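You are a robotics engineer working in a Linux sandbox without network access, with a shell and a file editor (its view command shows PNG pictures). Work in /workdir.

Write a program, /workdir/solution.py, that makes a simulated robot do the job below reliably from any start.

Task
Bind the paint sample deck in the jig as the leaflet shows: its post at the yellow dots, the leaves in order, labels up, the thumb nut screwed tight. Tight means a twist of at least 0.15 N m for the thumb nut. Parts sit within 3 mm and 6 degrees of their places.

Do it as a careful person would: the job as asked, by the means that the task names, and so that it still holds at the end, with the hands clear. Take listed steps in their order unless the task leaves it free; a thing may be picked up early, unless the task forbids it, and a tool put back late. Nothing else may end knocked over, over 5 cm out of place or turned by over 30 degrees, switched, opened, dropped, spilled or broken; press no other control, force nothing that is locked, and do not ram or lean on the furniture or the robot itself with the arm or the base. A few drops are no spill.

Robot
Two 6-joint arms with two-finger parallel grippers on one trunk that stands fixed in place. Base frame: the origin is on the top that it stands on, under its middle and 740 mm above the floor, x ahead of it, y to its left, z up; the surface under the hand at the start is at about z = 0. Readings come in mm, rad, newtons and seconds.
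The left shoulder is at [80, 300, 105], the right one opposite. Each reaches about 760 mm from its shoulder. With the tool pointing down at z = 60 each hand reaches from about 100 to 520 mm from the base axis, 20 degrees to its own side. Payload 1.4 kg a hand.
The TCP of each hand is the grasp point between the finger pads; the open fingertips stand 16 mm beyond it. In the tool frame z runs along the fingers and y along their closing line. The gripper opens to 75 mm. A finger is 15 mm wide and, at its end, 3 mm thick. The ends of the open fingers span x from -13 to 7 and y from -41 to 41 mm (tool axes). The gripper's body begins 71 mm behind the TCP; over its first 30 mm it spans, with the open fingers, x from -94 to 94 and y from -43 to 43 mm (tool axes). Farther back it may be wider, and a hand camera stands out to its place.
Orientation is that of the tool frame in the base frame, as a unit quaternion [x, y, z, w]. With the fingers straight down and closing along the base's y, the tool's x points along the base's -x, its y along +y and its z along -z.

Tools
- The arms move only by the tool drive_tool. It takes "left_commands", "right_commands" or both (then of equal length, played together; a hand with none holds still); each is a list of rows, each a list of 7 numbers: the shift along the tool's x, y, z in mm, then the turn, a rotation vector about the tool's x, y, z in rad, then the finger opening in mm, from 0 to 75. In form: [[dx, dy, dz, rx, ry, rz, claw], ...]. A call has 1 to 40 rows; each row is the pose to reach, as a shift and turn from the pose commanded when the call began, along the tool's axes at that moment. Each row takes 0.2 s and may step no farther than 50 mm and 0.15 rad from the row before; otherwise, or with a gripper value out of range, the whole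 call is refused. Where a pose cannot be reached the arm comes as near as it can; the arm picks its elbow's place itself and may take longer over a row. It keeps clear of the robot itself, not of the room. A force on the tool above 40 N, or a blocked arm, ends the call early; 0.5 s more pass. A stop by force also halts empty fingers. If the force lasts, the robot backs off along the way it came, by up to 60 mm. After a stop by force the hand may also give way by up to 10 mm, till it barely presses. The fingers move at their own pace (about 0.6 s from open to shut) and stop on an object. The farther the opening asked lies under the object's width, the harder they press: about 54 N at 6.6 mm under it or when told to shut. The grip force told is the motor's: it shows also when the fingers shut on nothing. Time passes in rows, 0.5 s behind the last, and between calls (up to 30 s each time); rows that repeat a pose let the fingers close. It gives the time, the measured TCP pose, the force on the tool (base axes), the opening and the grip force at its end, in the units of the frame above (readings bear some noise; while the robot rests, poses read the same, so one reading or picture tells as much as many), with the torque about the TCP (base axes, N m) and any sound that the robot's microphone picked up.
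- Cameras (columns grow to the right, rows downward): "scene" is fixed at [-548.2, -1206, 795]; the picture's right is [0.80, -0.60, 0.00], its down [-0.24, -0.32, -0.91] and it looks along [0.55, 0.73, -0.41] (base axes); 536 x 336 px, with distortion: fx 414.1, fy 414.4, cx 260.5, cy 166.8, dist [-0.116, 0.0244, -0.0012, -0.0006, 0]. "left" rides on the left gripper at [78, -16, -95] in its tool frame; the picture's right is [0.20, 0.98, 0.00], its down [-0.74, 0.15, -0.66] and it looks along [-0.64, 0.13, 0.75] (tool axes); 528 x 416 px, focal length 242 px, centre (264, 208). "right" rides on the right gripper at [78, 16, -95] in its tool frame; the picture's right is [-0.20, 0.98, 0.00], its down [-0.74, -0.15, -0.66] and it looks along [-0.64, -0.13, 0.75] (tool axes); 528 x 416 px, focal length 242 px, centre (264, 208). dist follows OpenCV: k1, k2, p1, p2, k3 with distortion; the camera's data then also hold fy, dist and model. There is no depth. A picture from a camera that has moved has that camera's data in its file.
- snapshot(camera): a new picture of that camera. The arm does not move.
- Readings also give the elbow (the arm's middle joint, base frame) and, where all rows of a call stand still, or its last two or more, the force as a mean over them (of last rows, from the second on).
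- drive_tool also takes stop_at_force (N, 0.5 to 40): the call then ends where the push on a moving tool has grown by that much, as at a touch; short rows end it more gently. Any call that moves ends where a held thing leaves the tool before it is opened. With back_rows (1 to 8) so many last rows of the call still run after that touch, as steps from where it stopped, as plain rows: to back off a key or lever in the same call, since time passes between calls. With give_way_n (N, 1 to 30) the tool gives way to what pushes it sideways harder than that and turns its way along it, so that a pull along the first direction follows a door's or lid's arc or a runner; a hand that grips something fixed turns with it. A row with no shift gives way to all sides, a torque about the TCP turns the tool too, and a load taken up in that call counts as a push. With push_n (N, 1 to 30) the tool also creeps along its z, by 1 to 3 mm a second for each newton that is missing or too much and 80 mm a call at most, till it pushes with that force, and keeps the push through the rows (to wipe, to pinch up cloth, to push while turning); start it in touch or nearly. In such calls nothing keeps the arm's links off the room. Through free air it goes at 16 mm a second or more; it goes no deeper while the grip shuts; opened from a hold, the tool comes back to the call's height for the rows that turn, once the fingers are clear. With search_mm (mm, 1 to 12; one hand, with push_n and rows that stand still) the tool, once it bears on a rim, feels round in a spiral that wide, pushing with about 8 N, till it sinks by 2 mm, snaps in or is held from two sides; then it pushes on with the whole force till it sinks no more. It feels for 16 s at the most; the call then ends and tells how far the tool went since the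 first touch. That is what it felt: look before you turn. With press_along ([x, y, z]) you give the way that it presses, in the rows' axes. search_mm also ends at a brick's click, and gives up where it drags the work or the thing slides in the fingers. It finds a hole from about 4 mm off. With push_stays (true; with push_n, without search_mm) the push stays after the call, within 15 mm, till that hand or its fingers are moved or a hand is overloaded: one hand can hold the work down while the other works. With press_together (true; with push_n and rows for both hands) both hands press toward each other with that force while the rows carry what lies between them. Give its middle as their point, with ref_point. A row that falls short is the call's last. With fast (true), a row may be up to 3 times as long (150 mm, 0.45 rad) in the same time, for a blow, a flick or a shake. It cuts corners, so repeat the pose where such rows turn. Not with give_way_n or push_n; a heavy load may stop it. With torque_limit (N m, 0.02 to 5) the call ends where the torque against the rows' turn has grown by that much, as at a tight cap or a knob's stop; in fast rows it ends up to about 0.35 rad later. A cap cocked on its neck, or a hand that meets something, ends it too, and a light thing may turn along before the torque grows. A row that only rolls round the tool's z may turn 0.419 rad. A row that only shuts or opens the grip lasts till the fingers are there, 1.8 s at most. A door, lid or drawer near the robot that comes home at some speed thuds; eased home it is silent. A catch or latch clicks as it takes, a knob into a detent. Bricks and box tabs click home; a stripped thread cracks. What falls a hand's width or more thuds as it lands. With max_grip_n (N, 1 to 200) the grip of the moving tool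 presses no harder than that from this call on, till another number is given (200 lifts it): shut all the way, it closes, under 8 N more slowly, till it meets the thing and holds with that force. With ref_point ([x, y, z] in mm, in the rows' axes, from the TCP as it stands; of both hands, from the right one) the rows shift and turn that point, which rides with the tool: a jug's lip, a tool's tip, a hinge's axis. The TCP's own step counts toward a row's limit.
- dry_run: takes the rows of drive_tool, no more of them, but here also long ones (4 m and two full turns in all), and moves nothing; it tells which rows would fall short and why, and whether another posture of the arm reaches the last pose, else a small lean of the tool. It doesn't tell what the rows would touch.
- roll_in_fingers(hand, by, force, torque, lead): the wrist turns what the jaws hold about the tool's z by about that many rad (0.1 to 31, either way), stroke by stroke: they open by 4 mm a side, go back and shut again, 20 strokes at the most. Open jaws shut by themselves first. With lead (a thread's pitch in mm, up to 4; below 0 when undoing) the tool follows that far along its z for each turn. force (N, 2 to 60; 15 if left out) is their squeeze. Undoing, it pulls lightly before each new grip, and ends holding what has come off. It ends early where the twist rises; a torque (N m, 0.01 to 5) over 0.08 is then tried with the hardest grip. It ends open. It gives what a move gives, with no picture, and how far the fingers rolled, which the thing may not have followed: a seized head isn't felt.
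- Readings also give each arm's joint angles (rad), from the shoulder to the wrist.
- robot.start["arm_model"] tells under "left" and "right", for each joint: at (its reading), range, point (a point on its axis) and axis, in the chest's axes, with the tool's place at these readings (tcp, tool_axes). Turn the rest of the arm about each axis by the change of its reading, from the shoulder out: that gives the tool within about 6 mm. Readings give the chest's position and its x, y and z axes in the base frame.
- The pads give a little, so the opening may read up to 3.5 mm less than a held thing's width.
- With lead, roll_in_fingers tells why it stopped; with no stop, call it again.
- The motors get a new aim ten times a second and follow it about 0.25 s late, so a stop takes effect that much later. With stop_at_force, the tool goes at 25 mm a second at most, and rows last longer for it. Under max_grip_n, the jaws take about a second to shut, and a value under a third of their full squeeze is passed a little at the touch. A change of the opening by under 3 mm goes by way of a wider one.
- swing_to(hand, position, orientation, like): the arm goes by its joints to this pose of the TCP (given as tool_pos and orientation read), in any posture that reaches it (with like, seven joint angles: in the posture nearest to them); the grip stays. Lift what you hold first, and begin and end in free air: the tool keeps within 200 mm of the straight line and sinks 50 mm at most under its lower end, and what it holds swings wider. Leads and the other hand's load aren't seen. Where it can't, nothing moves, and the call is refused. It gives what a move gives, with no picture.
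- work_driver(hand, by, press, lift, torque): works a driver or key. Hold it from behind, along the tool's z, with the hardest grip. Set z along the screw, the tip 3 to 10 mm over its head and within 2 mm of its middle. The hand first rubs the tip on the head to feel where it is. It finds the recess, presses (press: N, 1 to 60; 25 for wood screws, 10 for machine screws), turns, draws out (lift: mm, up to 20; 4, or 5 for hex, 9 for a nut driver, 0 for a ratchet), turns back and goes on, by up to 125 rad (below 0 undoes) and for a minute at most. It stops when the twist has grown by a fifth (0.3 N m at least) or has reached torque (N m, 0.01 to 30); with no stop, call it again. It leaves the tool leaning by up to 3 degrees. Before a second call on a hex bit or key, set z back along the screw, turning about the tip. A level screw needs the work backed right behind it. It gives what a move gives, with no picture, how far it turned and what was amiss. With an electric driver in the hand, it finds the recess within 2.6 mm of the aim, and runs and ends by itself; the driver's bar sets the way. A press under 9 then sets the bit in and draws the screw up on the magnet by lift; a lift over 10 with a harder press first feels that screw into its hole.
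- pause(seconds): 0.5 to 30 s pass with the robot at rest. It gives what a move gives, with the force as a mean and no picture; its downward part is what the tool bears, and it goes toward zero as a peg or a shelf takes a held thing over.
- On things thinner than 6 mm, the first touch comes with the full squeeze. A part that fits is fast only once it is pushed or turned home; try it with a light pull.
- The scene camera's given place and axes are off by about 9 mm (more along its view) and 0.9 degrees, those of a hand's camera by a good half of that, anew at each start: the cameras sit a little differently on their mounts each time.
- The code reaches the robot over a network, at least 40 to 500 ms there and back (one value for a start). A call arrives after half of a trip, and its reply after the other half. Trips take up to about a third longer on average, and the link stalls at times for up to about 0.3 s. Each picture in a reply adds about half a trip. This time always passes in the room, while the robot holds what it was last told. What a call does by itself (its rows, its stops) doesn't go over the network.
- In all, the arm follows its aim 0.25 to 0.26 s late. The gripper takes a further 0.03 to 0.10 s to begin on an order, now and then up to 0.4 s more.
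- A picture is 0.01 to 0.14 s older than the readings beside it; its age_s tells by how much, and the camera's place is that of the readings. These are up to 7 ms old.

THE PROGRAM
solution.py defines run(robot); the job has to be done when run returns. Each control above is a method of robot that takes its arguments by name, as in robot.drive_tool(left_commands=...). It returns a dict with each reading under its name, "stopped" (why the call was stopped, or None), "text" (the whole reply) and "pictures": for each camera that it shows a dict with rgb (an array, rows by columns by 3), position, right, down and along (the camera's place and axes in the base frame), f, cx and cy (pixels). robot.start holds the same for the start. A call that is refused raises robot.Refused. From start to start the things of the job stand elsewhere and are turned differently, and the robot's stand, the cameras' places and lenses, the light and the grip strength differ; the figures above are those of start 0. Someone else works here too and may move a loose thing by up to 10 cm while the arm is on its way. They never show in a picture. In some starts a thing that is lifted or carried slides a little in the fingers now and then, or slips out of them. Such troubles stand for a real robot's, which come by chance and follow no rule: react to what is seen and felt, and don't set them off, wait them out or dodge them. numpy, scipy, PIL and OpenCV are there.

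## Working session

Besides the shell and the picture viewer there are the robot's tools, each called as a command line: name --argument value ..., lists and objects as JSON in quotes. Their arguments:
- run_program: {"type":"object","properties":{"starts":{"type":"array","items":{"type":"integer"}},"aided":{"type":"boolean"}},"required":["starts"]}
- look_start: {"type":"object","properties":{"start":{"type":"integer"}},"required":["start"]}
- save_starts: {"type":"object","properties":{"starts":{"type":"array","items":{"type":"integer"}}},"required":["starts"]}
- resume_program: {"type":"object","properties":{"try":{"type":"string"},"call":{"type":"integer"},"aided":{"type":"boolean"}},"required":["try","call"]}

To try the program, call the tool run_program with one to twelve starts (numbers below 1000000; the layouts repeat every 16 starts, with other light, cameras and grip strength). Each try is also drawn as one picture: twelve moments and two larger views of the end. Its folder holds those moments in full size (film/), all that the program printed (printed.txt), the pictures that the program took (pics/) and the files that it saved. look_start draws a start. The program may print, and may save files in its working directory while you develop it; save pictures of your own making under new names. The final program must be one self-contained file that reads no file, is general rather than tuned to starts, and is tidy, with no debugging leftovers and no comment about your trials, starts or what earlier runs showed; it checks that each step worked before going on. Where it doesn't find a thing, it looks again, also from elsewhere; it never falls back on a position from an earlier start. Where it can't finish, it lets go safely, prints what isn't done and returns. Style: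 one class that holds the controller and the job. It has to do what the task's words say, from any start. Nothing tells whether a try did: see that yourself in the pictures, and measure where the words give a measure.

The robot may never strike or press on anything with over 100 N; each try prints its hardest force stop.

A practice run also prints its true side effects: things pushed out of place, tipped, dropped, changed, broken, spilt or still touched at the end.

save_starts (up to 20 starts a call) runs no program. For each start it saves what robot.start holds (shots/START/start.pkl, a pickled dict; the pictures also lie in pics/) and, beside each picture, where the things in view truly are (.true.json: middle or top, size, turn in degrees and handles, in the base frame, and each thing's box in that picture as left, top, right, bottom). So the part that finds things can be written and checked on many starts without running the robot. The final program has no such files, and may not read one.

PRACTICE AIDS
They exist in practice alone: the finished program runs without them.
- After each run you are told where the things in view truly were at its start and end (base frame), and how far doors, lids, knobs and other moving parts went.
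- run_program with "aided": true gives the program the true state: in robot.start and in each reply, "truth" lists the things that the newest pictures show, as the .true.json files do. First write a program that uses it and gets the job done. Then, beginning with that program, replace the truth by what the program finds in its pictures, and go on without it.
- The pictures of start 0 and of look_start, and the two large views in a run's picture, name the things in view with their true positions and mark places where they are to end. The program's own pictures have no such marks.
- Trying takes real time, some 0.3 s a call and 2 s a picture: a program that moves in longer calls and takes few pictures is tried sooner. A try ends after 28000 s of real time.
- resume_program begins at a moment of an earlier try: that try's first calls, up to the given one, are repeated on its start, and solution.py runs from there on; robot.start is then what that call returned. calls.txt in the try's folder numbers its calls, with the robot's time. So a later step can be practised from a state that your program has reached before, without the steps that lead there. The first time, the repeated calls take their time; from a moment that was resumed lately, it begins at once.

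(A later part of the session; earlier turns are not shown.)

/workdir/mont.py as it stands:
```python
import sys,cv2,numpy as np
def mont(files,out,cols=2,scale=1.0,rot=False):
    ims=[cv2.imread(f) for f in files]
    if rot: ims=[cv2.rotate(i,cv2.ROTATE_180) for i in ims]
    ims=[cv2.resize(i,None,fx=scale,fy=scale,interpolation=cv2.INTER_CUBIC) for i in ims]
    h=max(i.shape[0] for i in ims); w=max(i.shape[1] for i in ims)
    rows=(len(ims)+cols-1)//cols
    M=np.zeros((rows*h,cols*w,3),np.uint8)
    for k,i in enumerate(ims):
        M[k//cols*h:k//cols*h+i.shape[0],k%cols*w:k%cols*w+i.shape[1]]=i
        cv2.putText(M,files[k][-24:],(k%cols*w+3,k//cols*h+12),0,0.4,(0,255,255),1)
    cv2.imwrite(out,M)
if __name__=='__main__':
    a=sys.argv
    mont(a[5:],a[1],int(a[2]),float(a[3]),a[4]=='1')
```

View /workdir/v/a.png

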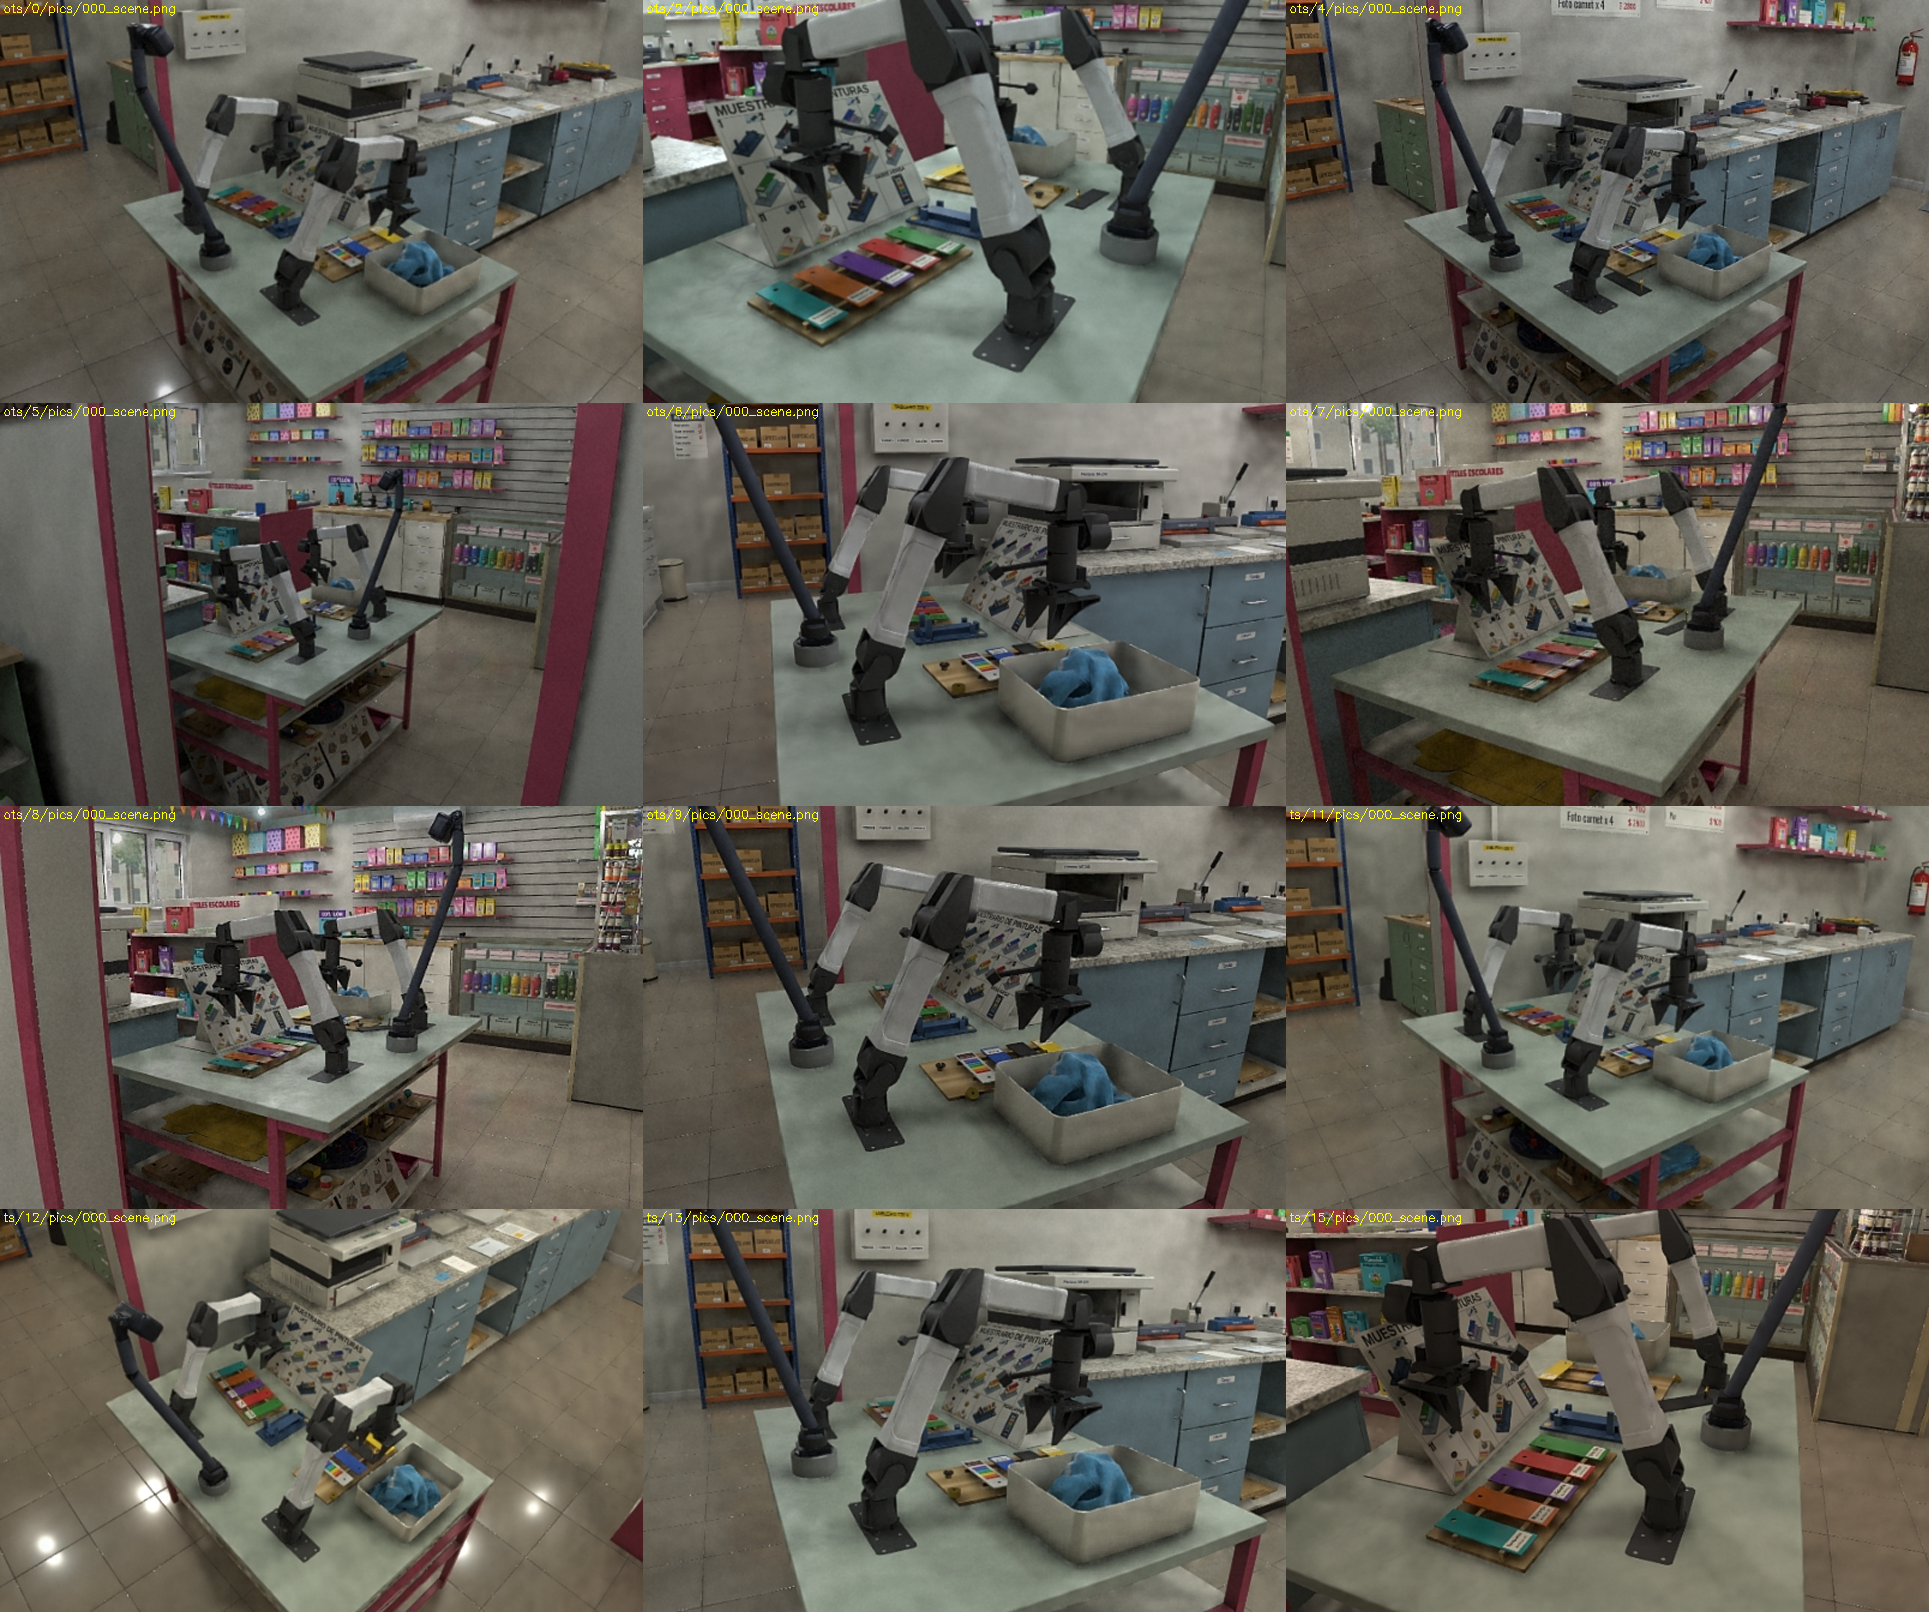

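View /workdir/v/b.png

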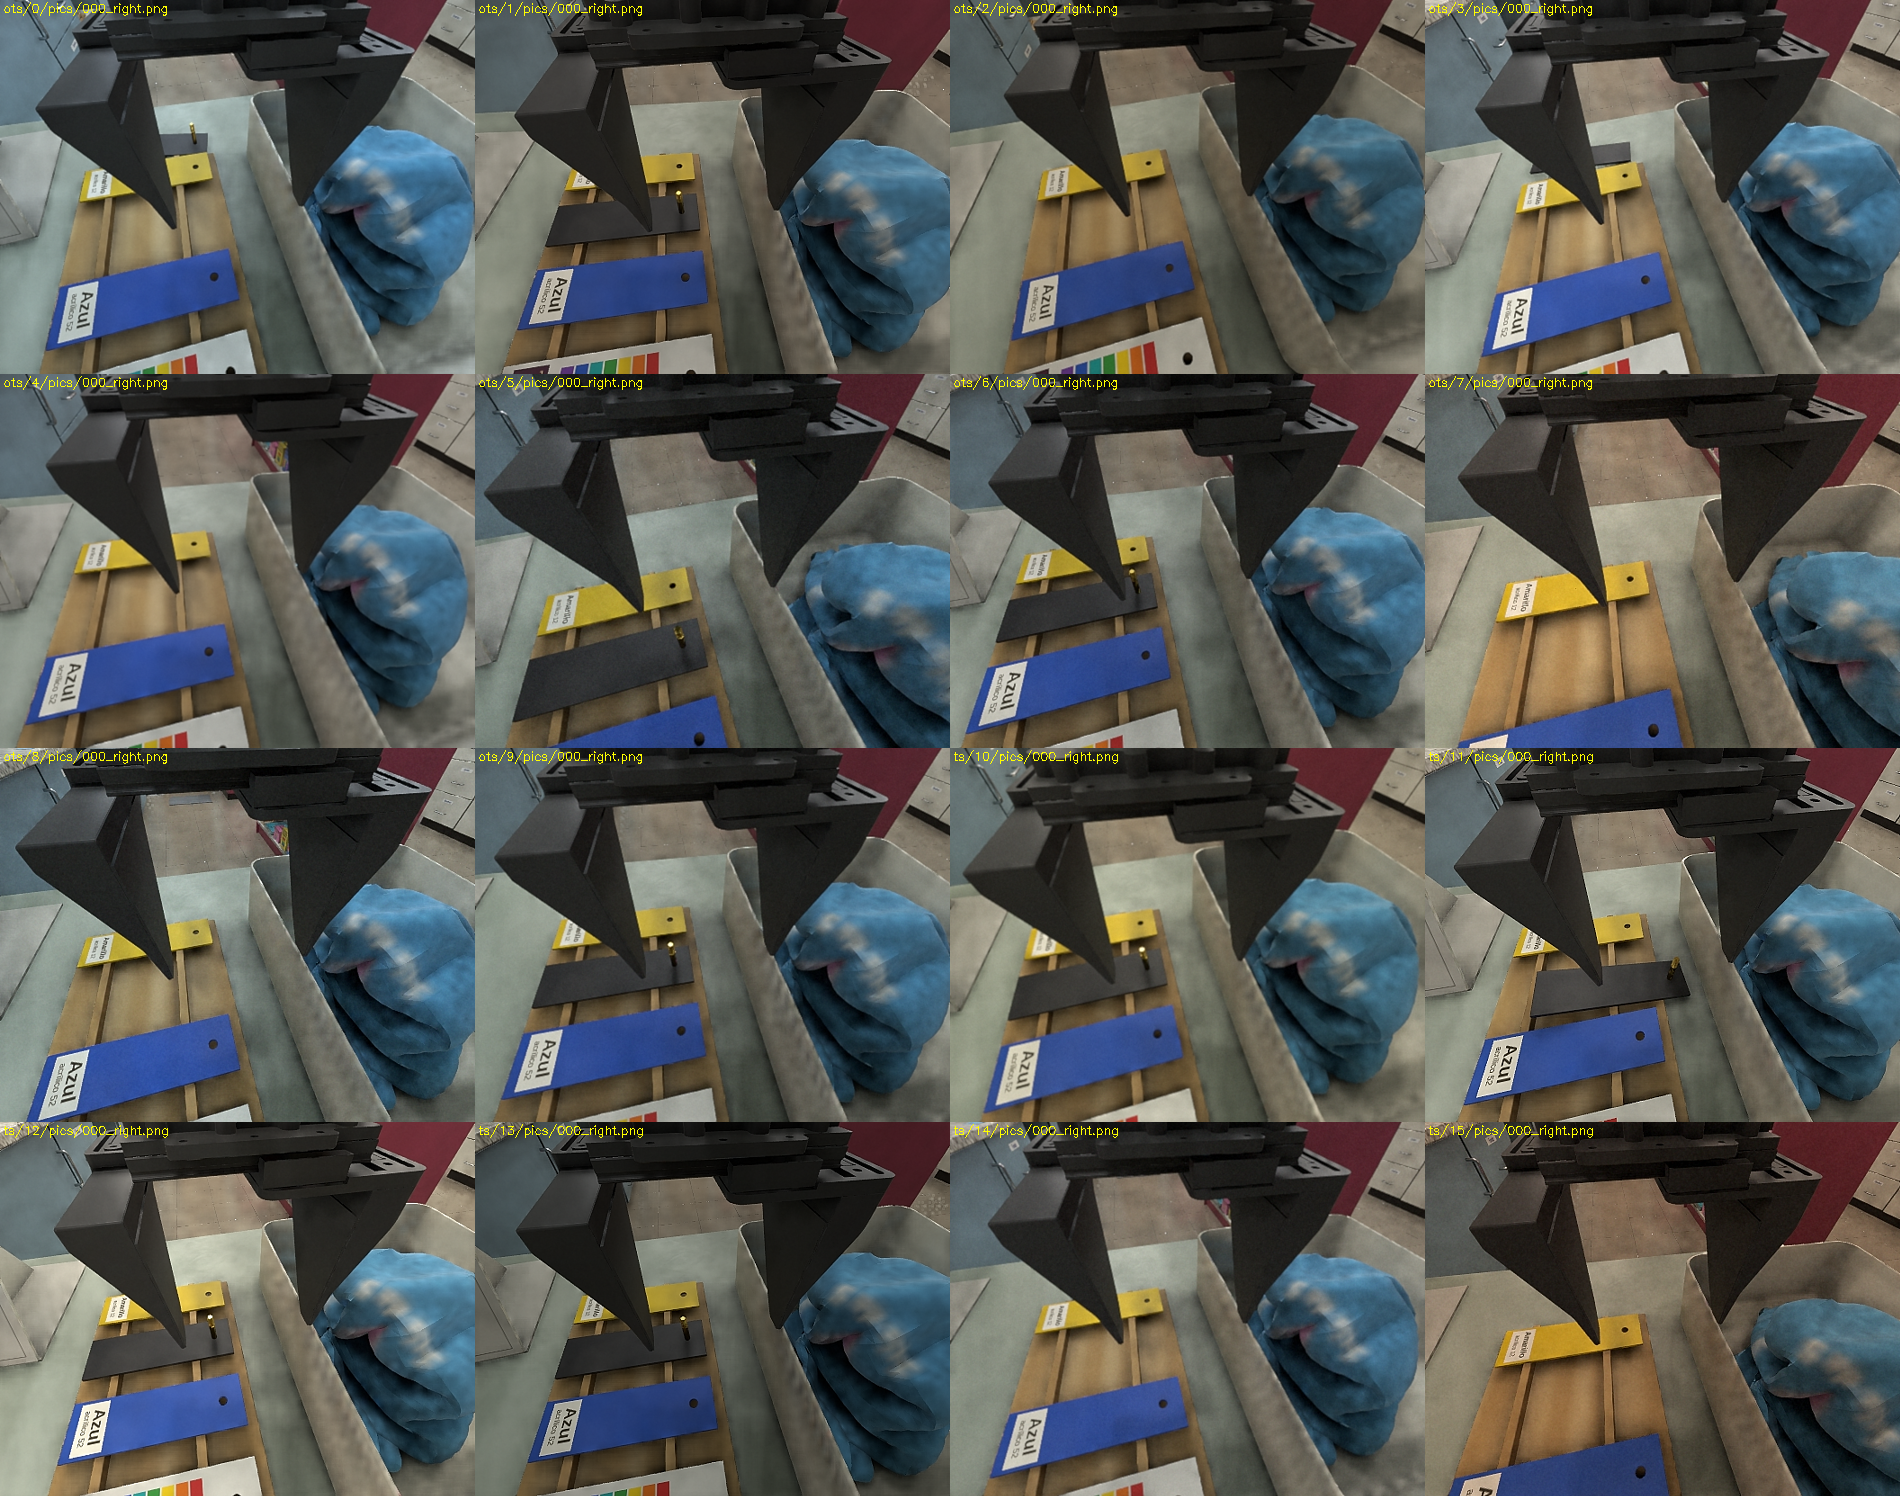

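```bash
cd /workdir; cat > kin.py <<'E'
import numpy as np, pickle
from scipy.spatial.transform import Rotation as Rot
def rv(v): return Rot.from_rotvec(np.asarray(v,float)).as_matrix()
DOWN=np.diag([-1.,1.,-1.])
def Rz(a): return rv([0,0,np.radians(a)])
class Arm:
    def __init__(s,start,side):
        m=start['arm_model'][side]
        s.q0=np.array(m['at']); s.rng=np.array(m['range']); s.pt=np.array(m['point'])+start['chest position']; s.ax=np.array(m['axis'],float)
        s.tcp=np.array(m['tcp'])+start['chest position']; s.R0=Rot.from_matrix(np.array(m['tool_axes']).T).as_matrix()
        s.free=[i for i in range(7) if np.linalg.norm(s.ax[i])>.5]
        for i in s.free: s.ax[i]/=np.linalg.norm(s.ax[i])
    def fk(s,q):
        R=np.eye(3); t=np.zeros(3); A=[];P=[]
        for i in s.free:
            A.append(R@s.ax[i]); P.append(R@s.pt[i]+t)
            Ri=rv(s.ax[i]*(q[i]-s.q0[i])); t=t+R@(s.pt[i]-Ri@s.pt[i]); R=R@Ri
        p=R@s.tcp+t; A=np.array(A);P=np.array(P)
        return p,R@s.R0,np.vstack([np.cross(A,p-P).T,A.T]),P
    def ik(s,p,R,q=None):
        q=(s.q0 if q is None else np.array(q)).copy()
        for k in range(80):
            pp,RR,J,_=s.fk(q)
            e=np.r_[p-pp,200*Rot.from_matrix(R@RR.T).as_rotvec()]
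            if np.linalg.norm(e)<.02: break
            J=J.copy();J[3:]*=200
            d=np.linalg.solve(J.T@J+25*np.eye(6),J.T@e); d*=min(1,.3/max(abs(d).max(),1e-9))
            q[s.free]+=d; q=np.clip(q,s.rng[:,0],s.rng[:,1])
        return q,np.linalg.norm(e)
if __name__=='__main__':
    st=pickle.load(open('shots/0/start.pkl','rb'))
    np.set_printoptions(precision=2,suppress=True)
    L=Arm(st,'left');Rr=Arm(st,'right')
    def t(a,p,h,lean=0):
        p=np.array(p,float); az=np.arctan2(p[1]-a.pt[0][1],p[0]-60)
        R=rv(np.radians(lean)*np.array([np.sin(az),-np.cos(az),0]))@Rz(h)@DOWN
        q,e=a.ik(p,R); print('L' if a is L else 'R',p,h,lean,np.degrees(q[a.free]),'%.1f'%e)
    for z in (30,80,130): t(L,[350,50,z],0); t(Rr,[350,50,z],0)
    t(Rr,[390,50,90],0);t(Rr,[390,50,90],0,10);t(Rr,[390,50,90],45);t(L,[390,50,90],0);t(L,[410,26,90],0)
    for l in (0,5,10): t(Rr,[521,-233,30],-90,l)
    t(Rr,[385,-233,30],-90);t(Rr,[267,-233,30],-90);t(Rr,[197,-178,30],0)
    for l in (15,20,30): t(Rr,[605,-277,35],0,l); t(Rr,[607,-151,35],15,l)
    t(Rr,[160,-191,35],45);t(Rr,[189,-386,35],-45);t(Rr,[105,-163,35],70);t(Rr,[64,-182,35],90);t(Rr,[64,-182,35],90,-20);t(Rr,[151,-316,20],0);t(Rr,[151,-316,100],0)
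    for p in ([250,300,200],[300,300,250],[200,300,150],[200,200,200]): t(L,p,0);t(L,p,0,-20)
E
python3 kin.py
```

```text
L [350.  50.  30.] 0 0 [36.79 34.71 80.88 64.41 90.01 36.79] 0.0
R [350.  50.  30.] 0 0 [46.33 53.35 48.65 78.   90.   46.34] 0.0
L [350.  50.  80.] 0 0 [36.79 33.32 71.64 75.03 90.01 36.79] 0.0
R [350.  50.  80.] 0 0 [46.33 57.73 28.6  88.   90.   46.34] 31.0
L [350.  50. 130.] 0 0 [36.79 34.49 58.35 87.14 90.01 36.79] 0.0
R [350.  50. 130.] 0 0 [46.31 64.07  2.   88.   89.96 46.43] 82.7
R [390.  50.  90.] 0 0 [43.08 69.88  2.   88.   89.96 43.2 ] 62.0
R [390.  50.  90.] 0 10 [42.88 51.14 38.57 80.32 89.34 42.94] 0.0
R [390.  50.  90.] 45 0 [46.54 70.37  2.   88.   90.    1.55] 62.7
L [390.  50.  90.] 0 0 [33.74 42.88 53.62 83.49 90.01 33.74] 0.0
L [410.  26.  90.] 0 0 [34.79 57.54 26.25 88.   90.   34.79] 44.9
R [ 521. -233.   30.] -90 0 [ 2.86 46.05 61.79 72.17 90.   92.86] 0.0
R [ 521. -233.   30.] -90 5 [ 2.68 40.47 71.73 62.83 89.52 92.71] 0.0
R [ 521. -233.   30.] -90 10 [ 2.5  35.65 80.47 53.94 89.   92.59] 0.0
R [ 385. -233.   30.] -90 0 [  4.05  15.38 109.1   55.52  90.    94.05] 0.0
R [ 267. -233.   30.] -90 0 [  6.34  -9.88 135.72  54.17  90.    96.34] 0.0
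R [ 197. -178.   30.] 0 0 [ 33.98  -7.52 133.76  53.77  90.    33.98] 0.0
R [ 605. -277.   35.] 0 15 [ 2.23 74.76  6.08 83.63 89.95  2.24] 18.1
R [ 607. -151.   35.] 15 15 [15.23 75.53  5.86 82.5  90.    0.23] 36.1
R [ 605. -277.   35.] 0 20 [ 2.23 65.27 24.63 70.1  89.93  2.24] 0.0
R [ 607. -151.   35.] 15 20 [15.22 74.69  6.84 77.95 90.    0.23] 17.7
R [ 605. -277.   35.] 0 30 [ 2.21 46.71 61.82 41.48 89.9   2.25] 0.0
R [ 607. -151.   35.] 15 30 [15.22 53.71 49.17 47.12 89.99  0.23] 0.0
R [ 160. -191.   35.] 45 0 [ 46.9  -14.29 137.87  56.42  90.     1.9 ] 0.0
R [ 189. -386.   35.] -45 0 [-36.15 -12.73 136.72  56.02  90.     8.86] 0.0
R [ 105. -163.   35.] 70 0 [ 71.37 -15.21 138.53  56.68  90.     1.38] 0.0
R [  64. -182.   35.] 90 0 [ 88.55 -21.96 142.91  59.06  90.    -1.44] 0.0
R [  64. -182.   35.] 90 -20 [ 88.43   0.37 132.64  66.99  89.88  -1.59] 0.0
R [ 151. -316.   20.] 0 0 [ -6.71 -27.96 149.7   58.26  90.    -6.7 ] 0.0
R [ 151. -316.  100.] 0 0 [ -6.71 -31.   132.71  78.3   90.    -6.7 ] 0.0
L [250. 300. 200.] 0 0 [-0.03 -5.86 92.62 88.   90.01 -0.03] 28.8
L [250. 300. 200.] 0 -20 [-0.03 12.27 75.76 88.   90.01 -0.03] 132.0
L [300. 300. 250.] 0 0 [-0.02 13.01 53.96 88.   90.01 -0.03] 137.8
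L [300. 300. 250.] 0 -20 [-0.02 24.33 19.19 86.04 90.   -0.03] 360.9
L [200. 300. 150.] 0 0 [ -0.04 -18.91 114.55  84.35  90.01  -0.04] 0.0
L [200. 300. 150.] 0 -20 [ -0.04  -1.68 106.93  88.    90.    -0.04] 37.1
L [200. 200. 200.] 0 0 [ 28.47 -11.01  96.85  88.    90.    28.47] 33.8
L [200. 200. 200.] 0 -20 [29.93  6.55 82.08 88.   91.91 30.26] 128.1
```

```bash
cd /workdir; cat > base.py <<'E'
import pickle, numpy as np
from scipy.spatial.transform import Rotation as Rot
np.set_printoptions(precision=1,suppress=True,linewidth=200)
def rv(v): return Rot.from_rotvec(np.asarray(v,float)).as_matrix()
def lg(R): return Rot.from_matrix(R).as_rotvec()
DOWN=np.diag([-1.,1.,-1.])
def ori(h,pitch=0,roll=0): return rv([0,0,np.radians(h)])@rv([0,-np.radians(pitch),0])@rv([np.radians(roll),0,0])@DOWN
class B:
    def __init__(s,robot):
        s.r=robot; s.last=robot.start; s.w={h:75. for h in('left','right')}; s.log=[]
    def pose(s,h): return np.array(s.last[h+'_tool_pos'],float),Rot.from_quat(s.last[h+'_orientation']).as_matrix()
    def keep(s,r,tag=''):
        s.last=r; s.log.append((tag,r)); return r
    def go(s,h,p,R=None,w=None,step=30,hold=1,**k):
        p0,R0=s.pose(h); R=R0 if R is None else R
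        if w is not None: s.w[h]=w
        d=R0.T@(np.array(p,float)-p0); a=lg(R0.T@R)
        n=int(max(1,np.ceil(np.linalg.norm(d)/step),np.ceil(np.linalg.norm(a)/.12)))
        rows=[[*(d*i/n),*(a*i/n),s.w[h]] for i in range(1,n+1)]; rows+=[rows[-1]]*hold
        r=s.keep(s.r.drive_tool(**{h+'_commands':[[float(x) for x in q] for q in rows]},**k),'go')
        p1,R1=s.pose(h)
        print('go',h,np.array(p,float),'err',p1-p,np.degrees(lg(R1@R.T)),'F',r[h+'_wrist_force'],'w',r[h+'_width'],'t',r['time_s'],r['stopped'])
        return r
    def snap(s,c,tag=''):
        r=s.keep(s.r.snapshot(camera=c),'snap'+tag); return r
    def save(s): pickle.dump(s.log,open('log.pkl','wb'))
E
cat base.py > solution.py; cat >> solution.py <<'E'
def run(robot):
    b=B(robot)
    try:
        r=b.go('left',b.pose('left')[0]); print(r['text']); print(r.keys(), r['pictures'].keys())
        for p,R in [([330,250,200],ori(-20,40)),([380,200,200],ori(-10,55)),([380,100,220],ori(-10,55)),([400,20,220],ori(-15,55)),([400,20,140],ori(-15,45)),([400,120,140],ori(-10,45)),([400,240,140],ori(-10,45)),
                    ([330,50,130],ori(0,0)),([380,50,110],ori(0,0)),([330,20,110],ori(-90,0)),([300,50,110],ori(-45,20))]:
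            b.go('left',p,R); b.go('left',p,R); r=b.snap('left')
        print(r['text'])
        b.go('left',[300,280,140],ori(0,0)); b.snap('left')
        for p,R in [([300,-213,130],ori(0,0)),([250,-213,100],ori(0,0)),([453,-240,110],ori(-90,0)),([317,-240,100],ori(-90,0))]:
            b.go('right',p,R); b.go('right',p,R); r=b.snap('right')
        print(robot.dry_run(right_commands=[[0,0,-100,0,0,0,75],[0,0,-200,0,0,0,75]]))
    finally: b.save()
E
```

```text
(no output)
```

run_program --starts '[12]' --aided true

```text
start 12: the program crashed; ended at 5 s after 4 calls; force stops 0; side effects: none; picture: runs/003_start12/film.png
truly, at the start (base frame, mm): binding jig middle [330.0, 50.0, 31.0], turned -90.0 degrees; back cover middle [453.0, -213.0, 38.0], turned 180.0 degrees; purple sample leaf middle [342.0, 295.0, 20.0], turned -97.0 degrees; blue sample leaf middle [385.0, -213.0, 20.0], turned 180.0 degrees; teal sample leaf middle [359.0, 430.0, 20.0], turned -97.0 degrees; green sample leaf middle [325.0, 160.0, 20.0], turned -97.0 degrees; yellow sample leaf middle [521.0, -213.0, 20.0], turned 180.0 degrees; orange sample leaf middle [351.0, 363.0, 20.0], turned -97.0 degrees; red sample leaf middle [334.0, 228.0, 20.0], turned -97.0 degrees; front cover middle [317.0, -213.0, 20.0], turned 180.0 degrees; thumb nut middle [246.0, -292.0, 15.0], turned -107.0 degrees; leaf board middle [342.0, 295.0, 9.0], turned -97.0 degrees; cover board middle [385.0, -213.0, 12.0], turned 180.0 degrees; blue printed t-shirt middle [415.0, -437.0, 37.0], its own corners (two of the hem, then the upper outer ends) [[335.0, -445.0, 6.0], [408.0, -429.0, 5.0], [461.0, -537.0, 5.0], [359.0, -367.0, 5.0]], the middle of its top edge [507.0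, -461.0, 6.0], 20% lying open; shirt tub middle [420.0, -450.0, 45.0], turned -90.0 degrees; sample deck leaflet middle [575.0, 137.0, 133.0], turned -91.0 degrees
truly, at the end (base frame, mm): binding jig middle [330.0, 50.0, 31.0], turned -90.0 degrees; back cover middle [453.0, -213.0, 38.0], turned 180.0 degrees; purple sample leaf middle [342.0, 295.0, 20.0], turned -97.0 degrees; blue sample leaf middle [385.0, -213.0, 20.0], turned 180.0 degrees; teal sample leaf middle [359.0, 430.0, 20.0], turned -97.0 degrees; green sample leaf middle [325.0, 160.0, 20.0], turned -97.0 degrees; yellow sample leaf middle [521.0, -213.0, 20.0], turned 180.0 degrees; orange sample leaf middle [351.0, 363.0, 20.0], turned -97.0 degrees; red sample leaf middle [334.0, 228.0, 20.0], turned -97.0 degrees; front cover middle [317.0, -213.0, 20.0], turned 180.0 degrees; thumb nut middle [246.0, -292.0, 15.0], turned -107.0 degrees; cover board middle [385.0, -213.0, 12.0], turned 180.0 degrees; blue printed t-shirt middle [415.0, -437.0, 37.0], its own corners (two of the hem, then the upper outer ends) [[335.0, -445.0, 6.0], [408.0, -429.0, 5.0], [461.0, -537.0, 5.0], [359.0, -367.0, 5.0]], the middle of its top edge [507.0, -461.0, 6.0], 20% lying open; shirt tub middle [420.0, -450.0, 45.0], turned -90.0 degrees; leaf board middle [342.0, 295.0, 9.0], turned -97.0 degrees; sample deck leaflet middle [575.0, 137.0, 133.0], turned -91.0 degrees
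go left [397.6 295.  126.2] err [ 0.  -0.3 -0.1] [0. 0. 0.] F [-0.5, -1.0, 0.1] w 75.0 t 1.0 None
time_s: 1.0
left_tool_pos: [397.6, 294.7, 126.1]
left_orientation: [-0.001, 1.0, -0.004, -0.003]
left_wrist_force: [-0.5, -1.0, 0.1]
left_mean force: [-0.07, -0.12, -0.06]
left_wrist_torque: [0.01, 0.03, 0.01]
left_width: 75.0
left_gripper_force: 0.2
left_joint angles: [0.01, 0.435, 0.0, 1.29, 1.421, 1.564, 0.01]
left_elbow: [191.1, 299.0, 344.1]
right_tool_pos: [395.9, -294.9, 124.1]
right_orientation: [0.0, 1.0, 0.003, -0.01]
right_wrist_force: [-0.2, 0.4, 0.3]
right_mean force: [-0.08, 0.03, 0.18]
right_wrist_torque: [0.01, -0.01, 0.04]
right_width: 75.0
right_gripper_force: 0.1
right_joint angles: [0.01, 0.443, 0.0, 1.286, 1.431, 1.564, 0.01]
right_elbow: [192.8, -299.1, 342.9]
left joints allow a turn about the tool's z of: [2.094, -2.094]
chest position: [0.0, 0.1, 105.0]
chest axes: [[1.0, 0.0, 0.0], [0.0, 1.0, 0.0], [0.0, 0.0, 1.0]]
dict_keys(['stopped', 'text', 'time_s', 'left_tool_pos', 'left_orientation', 'left_wrist_force', 'left_mean force', 'left_wrist_torque', 'left_width', 'left_gripper_force', 'left_joint angles', 'left_elbow', 'right_tool_pos', 'right_orientation', 'right_wrist_force', 'right_mean force', 'right_wrist_torque', 'right_width', 'right_gripper_force', 'right_joint angles', 'right_elbow', "left joints allow a turn about the tool's z of", 'chest position', 'chest axes', 'truth', 'pictures']) dict_keys([])
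go left [330. 250. 200.] err [-1.6  1.2 -2.6] [0.3 0.6 0.6] F [3.2, -0.5, 3.1] w 75.0 t 3.3 None
go left [330. 250. 200.] err [-1.5  0.4 -2.6] [0.1 0.5 0.1] F [-0.3, -0.6, -0.4] w 75.0 t 4.4 None
Traceback (most recent call last):
  File "solution.py", line 33, in run
    b.go('left',p,R); b.go('left',p,R); r=b.snap('left')
    ~~~~^^^^^^^^^^^^
  File "solution.py", line 15, in go
    p0,R0=s.pose(h); R=R0 if R is None else R
          ~~~~~~^^^
  File "solution.py", line 11, in pose
    def pose(s,h): return np.array(s.last[h+'_tool_pos'],float),Rot.from_quat(s.last[h+'_orientation']).as_matrix()
                                   ~~~~~~^^^^^^^^^^^^^^^
KeyError: 'left_tool_pos'
```

```bash
cd /workdir; sed -i "s/s.last=r; s.log.append((tag,r)); return r/s.last={**s.last,**r}; s.log.append((tag,s.last)); return r/" base.py solution.py; sed -i "s/; print(r\['text'\]); print(r.keys(), r\['pictures'\].keys())//" solution.py
```

```text
(no output)
```

run_program --starts '[12]' --aided true

```text
start 12: the program ran to its end; ended at 55 s after 49 calls; force stops 0; side effects: none; picture: runs/004_start12/film.png
truly, at the start (base frame, mm): binding jig middle [330.0, 50.0, 31.0], turned -90.0 degrees; back cover middle [453.0, -213.0, 38.0], turned 180.0 degrees; purple sample leaf middle [342.0, 295.0, 20.0], turned -97.0 degrees; blue sample leaf middle [385.0, -213.0, 20.0], turned 180.0 degrees; teal sample leaf middle [359.0, 430.0, 20.0], turned -97.0 degrees; green sample leaf middle [325.0, 160.0, 20.0], turned -97.0 degrees; yellow sample leaf middle [521.0, -213.0, 20.0], turned 180.0 degrees; orange sample leaf middle [351.0, 363.0, 20.0], turned -97.0 degrees; red sample leaf middle [334.0, 228.0, 20.0], turned -97.0 degrees;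 front cover middle [317.0, -213.0, 20.0], turned 180.0 degrees; thumb nut middle [246.0, -292.0, 15.0], turned -107.0 degrees; leaf board middle [342.0, 295.0, 9.0], turned -97.0 degrees; cover board middle [385.0, -213.0, 12.0], turned 180.0 degrees; blue printed t-shirt middle [415.0, -437.0, 37.0], its own corners (two of the hem, then the upper outer ends) [[335.0, -445.0, 6.0], [408.0, -429.0, 5.0], [461.0, -537.0, 5.0], [359.0, -367.0, 5.0]], the middle of its top edge [507.0, -461.0, 6.0], 20% lying open; shirt tub middle [420.0, -450.0, 45.0], turned -90.0 degrees; sample deck leaflet middle [575.0, 137.0, 133.0], turned -91.0 degrees
truly, at the end (base frame, mm): binding jig middle [330.0, 50.0, 31.0], turned -90.0 degrees; back cover middle [453.0, -213.0, 38.0], turned 180.0 degrees; purple sample leaf middle [342.0, 295.0, 20.0], turned -97.0 degrees; blue sample leaf middle [385.0, -213.0, 20.0], turned 180.0 degrees; teal sample leaf middle [359.0, 430.0, 20.0], turned -97.0 degrees; green sample leaf middle [325.0, 160.0, 20.0], turned -97.0 degrees; yellow sample leaf middle [521.0, -213.0, 20.0], turned 180.0 degrees; orange sample leaf middle [351.0, 363.0, 20.0], turned -97.0 degrees; red sample leaf middle [334.0, 228.0, 20.0], turned -97.0 degrees; front cover middle [317.0, -213.0, 20.0], turned 180.0 degrees; black washer middle [247.0, -178.0, 20.0], turned 180.0 degrees; thumb nut middle [246.0, -292.0, 15.0], turned -107.0 degrees; cover board middle [385.0, -213.0, 12.0], turned 180.0 degrees; leaf board middle [342.0, 295.0, 9.0], turned -97.0 degrees; blue printed t-shirt middle [415.0, -437.0, 37.0], its own corners (two of the hem, then the upper outer ends) [[335.0, -445.0, 6.0], [408.0, -429.0, 5.0], [461.0, -537.0, 5.0], [359.0, -367.0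, 5.0]], the middle of its top edge [507.0, -461.0, 6.0], 20% lying open; shirt tub middle [420.0, -450.0, 45.0], turned -90.0 degrees
t the base axes)', 'truth': [{'name': 'binding jig', 'centre': [330.0, 50.0, 31.0], 'size': [90.0, 190.0, 61.0], 'yaw': -90.0, 'tilt': 0, 'foot_top_z': [0.0, 61.0]}, {'name': 'back cover', 'centre': [453.0, -213.0, 38.0], 'size': [46.0, 150.0, 39.0], 'yaw': 180.0, 'tilt': 0, 'foot_top_z': [18.0, 57.0]}, {'name': 'purple sample leaf', 'centre': [342.0, 295.0, 20.0], 'size': [46.0, 150.0, 3.0], 'yaw': -97.0, 'tilt': 0, 'foot_top_z': [18.0, 21.0]}, {'name': 'blue sample leaf', 'centre': [385.0, -213.0, 20.0], 'size': [46.0, 150.0, 3.0], 'yaw': 180.0, 'tilt': 0, 'foot_top_z': [18.0, 21.0]}, {'name': 'teal sample leaf', 'centre': [359.0, 430.0, 20.0], 'size': [46.0, 150.0, 3.0], 'yaw': -97.0, 'tilt': 0, 'foot_top_z': [18.0, 21.0]}, {'name': 'green sample leaf', 'centre': [325.0, 160.0, 20.0], 'size': [46.0, 150.0, 3.0], 'yaw': -97.0, 'tilt': 0, 'foot_top_z': [18.0, 21.0]}, {'name': 'yellow sample leaf', 'centre': [521.0, -213.0, 20.0], 'size': [46.0, 150.0, 3.0], 'yaw': 180.0, 'tilt': 0, 'foot_top_z': [18.0, 21.0]}, {'name': 'orange sample leaf', 'centre': [351.0, 363.0, 20.0], 'size': [46.0, 150.0, 3.0], 'yaw': -97.0, 'tilt': 0, 'foot_top_z': [18.0, 21.0]}, {'name': 'red sample leaf', 'centre': [334.0, 228.0, 20.0], 'size': [46.0, 150.0, 3.0], 'yaw': -97.0, 'tilt': 0, 'foot_top_z': [18.0, 21.0]}, {'name': 'front cover', 'centre': [317.0, -213.0, 20.0], 'size': [46.0, 150.0, 3.0], 'yaw': 180.0, 'tilt': 0, 'foot_top_z': [18.0, 21.0]}, {'name': 'black washer', 'centre': [247.0, -178.0, 20.0], 'size': [22.0, 21.0, 3.0], 'yaw': 180.0, 'tilt': 0, 'foot_top_z': [18.0, 21.0]}, {'name': 'thumb nut', 'centre': [246.0, -292.0, 15.0], 'size': [26.0, 26.0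, 13.0], 'yaw': -107.0, 'tilt': 0, 'foot_top_z': [8.0, 21.0]}, {'name': 'cover board', 'centre': [385.0, -213.0, 12.0], 'size': [340.0, 170.0, 24.0], 'yaw': 180.0, 'tilt': 0, 'foot_top_z': [0.0, 24.0]}, {'name': 'leaf board', 'centre': [342.0, 295.0, 9.0], 'size': [340.0, 170.0, 18.0], 'yaw': -97.0, 'tilt': 0, 'foot_top_z': [0.0, 18.0]}, {'name': 'blue printed t-shirt', 'centre': [415.0, -437.0, 37.0], 'corners': [[312.0, -391.0, 6.0], [405.0, -541.0, 11.0], [529.0, -462.0, 9.0], [443.0, -355.0, 15.0]], 'top_z': 117.0, 'own_corners': [[335.0, -445.0, 6.0], [408.0, -429.0, 5.0], [461.0, -537.0, 5.0], [359.0, -367.0, 5.0]], 'lies_open': 0.2, 'neck': [507.0, -461.0, 6.0]}, {'name': 'shirt tub', 'centre': [420.0, -450.0, 45.0], 'size': [215.0, 275.0, 90.0], 'yaw': -90.0, 'tilt': 0, 'foot_top_z': [0.0, 90.0]}], 'pictures': {}}
```

```bash
cd /workdir; ls runs/004_start12 runs/004_start12/pics | tr '\n' ' '; cut -c1-260 runs/004_start12/printed.txt | grep -v '^{' | head -50; tail -1 runs/004_start12/printed.txt | cut -c1-700; ls runs/004_start12/pics/*.png | head -8 | tail -7 > /tmp/l; python3 mont.py v/a.png 3 1.25 1 $(ls runs/004_start12/pics/*left.png | sed -n 2,7p)
```

```text
runs/004_start12: calls.txt film film.png log.pkl pics printed.txt solution.py  runs/004_start12/pics: 000_left.json 000_left.png 000_right.json 000_right.png 000_scene.json 000_scene.png 004_left.json 004_left.png 008_left.json 008_left.png 011_left.json 011_left.png 015_left.json 015_left.png 018_left.json 018_left.png 022_left.json 022_left.png 025_left.json 025_left.png 029_left.json 029_left.png 032_left.json 032_left.png 036_left.json 036_left.png 039_left.json 039_left.png 042_left.json 042_left.png 046_right.json 046_right.png 049_right.json 049_right.png 053_right.json 053_right.png 056_right.json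 056_right.png go left [397.6 295.  126.2] err [ 0.  -0.3 -0.1] [0. 0. 0.] F [-0.5, -1.0, 0.1] w 75.0 t 1.0 None
go left [330. 250. 200.] err [-0.3  2.  -1.3] [0.3 0.5 1. ] F [2.9, 0.7, 2.3] w 75.0 t 3.3 None
go left [330. 250. 200.] err [-0.8  0.2 -0.5] [ 0.1 -0.1 -0.2] F [1.3, -0.5, 2.1] w 75.0 t 4.4 None
go left [380. 200. 200.] err [-1.5 -1.1  5.7] [-0.3 -0.7 -0.9] F [0.8, 1.4, 1.4] w 75.0 t 6.1 None
go left [380. 200. 200.] err [ 0.7 -1.6 -0.6] [-0.2 -0.  -0.3] F [-0.2, 0.9, 2.1] w 75.0 t 7.2 None
go left [380. 100. 220.] err [ 0.5  0.6 -4.4] [0.1 0.1 0.1] F [-1.5, 2.4, -2.8] w 75.0 t 9.2 None
go left [380. 100. 220.] err [ 0.1 -0.5 -0.2] [ 0.2  0.1 -0. ] F [-1.2, 4.1, -3.5] w 75.0 t 10.3 None
go left [400.  20. 220.] err [-0.8  1.6  2.4] [-0.  -0.1  0.3] F [-1.7, 3.6, -1.8] w 75.0 t 12.0 None
go left [400.  20. 220.] err [-0.3  0.5 -1.6] [0.3 0.2 0.3] F [-2.0, 3.3, -2.1] w 75.0 t 13.1 None
go left [400.  20. 140.] err [ 0.4 -5.   7.2] [-0.4 -0.8 -0.4] F [0.8, -2.5, 2.8] w 75.0 t 14.8 None
go left [400.  20. 140.] err [ 1.3 -0.4 -0.2] [ 0.  -0.1 -0. ] F [-0.7, -1.0, 1.2] w 75.0 t 15.9 None
go left [400. 120. 140.] err [ 0.4 -0.3 -7.7] [0.4 1.1 0.3] F [2.8, -1.7, 2.2] w 75.0 t 17.9 None
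go left [400. 120. 140.] err [ 0.4  1.5 -0.3] [-0.1  0.2  0. ] F [2.3, -2.2, -0.1] w 75.0 t 19.0 None
go left [400. 240. 140.] err [3.1 0.3 2.6] [-0.2 -0.2 -0. ] F [2.5, -2.2, 1.9] w 75.0 t 20.9 None
go left [400. 240. 140.] err [-2.1  1.6 -0.6] [-0.1  0.2  0.1] F [2.5, -0.5, 1.6] w 75.0 t 22.0 None
go left [330.  50. 130.] err [1.1 5.1 0. ] [ 0.1 -1.1 -0.3] F [-6.5, 5.5, -3.6] w 75.0 t 24.7 None
go left [330.  50. 130.] err [-1.7 -0.9 -1. ] [0.  0.  0.1] F [-3.8, 4.6, -2.1] w 75.0 t 25.8 None
go left [380.  50. 110.] err [-1.3 -4.3  2. ] [ 0.  -0.2  0.1] F [-7.6, 3.4, -1.5] w 75.0 t 27.3 None
go left [380.  50. 110.] err [ 0.7 -1.1  0.9] [ 0.1 -0.1  0.1] F [1.0, -1.3, 1.3] w 75.0 t 28.4 None
go left [330.  20. 110.] err [-0.1  3.1 -5.6] [0.5 1.3 0.5] F [1.1, 0.5, 0.0] w 75.0 t 32.3 None
go left [330.  20. 110.] err [-0.7  0.7 -1.5] [-0.4  0.6  0.2] F [4.4, -3.4, 0.8] w 75.0 t 33.4 None
go left [300.  50. 110.] err [ 0.2 -3.5  2.1] [-0.1 -0.4 -1.4] F [1.9, -2.0, 1.5] w 75.0 t 36.2 None
go left [300.  50. 110.] err [-0.4 -1.2  0.7] [-0.2 -0.1 -0.2] F [1.1, -2.3, 0.6] w 75.0 t 37.2 None
taken
go left [300. 280. 140.] err [-5.3  1.2 -1.9] [-0.2 -0.5  0.7] F [-2.9, -1.1, -2.0] w 75.0 t 40.0 None
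go right [ 300. -213.  130.] err [ 4.  -0.5 -1.3] [0.5 0.3 0. ] F [4.5, 0.0, 2.0] w 75.0 t 42.1 None
go right [ 300. -213.  130.] err [0.  0.3 0. ] [ 0.3 -0.1  0.1] F [3.8, -0.1, 0.7] w 75.0 t 43.2 None
go right [ 250. -213.  100.] err [-0.1  1.8 -0.5] [-0.5  0.2 -0.3] F [3.8, 0.3, 1.2] w 75.0 t 44.8 None
go right [ 250. -213.  100.] err [-2.4  0.  -0.4] [-0.3 -0.1  0. ] F [3.2, 1.1, 1.7] w 75.0 t 45.9 None
go right [ 453. -240.  110.] err [-2.4  0.4  5.6] [-0.2 -1.   1. ] F [-6.0, -0.1, -2.1] w 75.0 t 49.8 None
go right [ 453. -240.  110.] err [-0.3 -0.9  0.3] [-0.   0.2 -0.2] F [-4.1, 0.2, -0.9] w 75.0 t 50.9 None
go right [ 317. -240.  100.] err [ 1.4 -1.5 -0.6] [-0.1  0.7 -0.6] F [3.2, -0.6, 1.3] w 75.0 t 53.0 None
go right [ 317. -240.  100.] err [-0.7 -0.6 -0.6] [-0.   0.2 -0.4] F [3.5, -0.8, 2.1] w 75.0 t 54.1 None
{'stopped': None, 'text': 'right hand would fall short: row 1, 2 (row 1: joint 4 at its end (1 is at the shoulder); short by 20.0 mm and 0.0 rad; no clear posture reaches the last pose from here; it does with the tool turned by [0.0, -0.524, 0.0] rad about the base axes)', 'right hand would fall short': 'row 1, 2 (row 1: joint 4 at its end (1 is at the shoulder); short by 20.0 mm and 0.0 rad; no clear posture reaches the last pose from here; it does with the tool turned by [0.0, -0.524, 0.0] rad about the base axes)', 'truth': [{'name': 'binding jig', 'centre': [330.0, 50.0, 31.0], 'size': [90.0, 190.0, 61.0], 'yaw': -90.0, 'tilt': 0, 'foot_top_z': [0.0, 61.0]}, {'name': 'back cover', 'centr
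```

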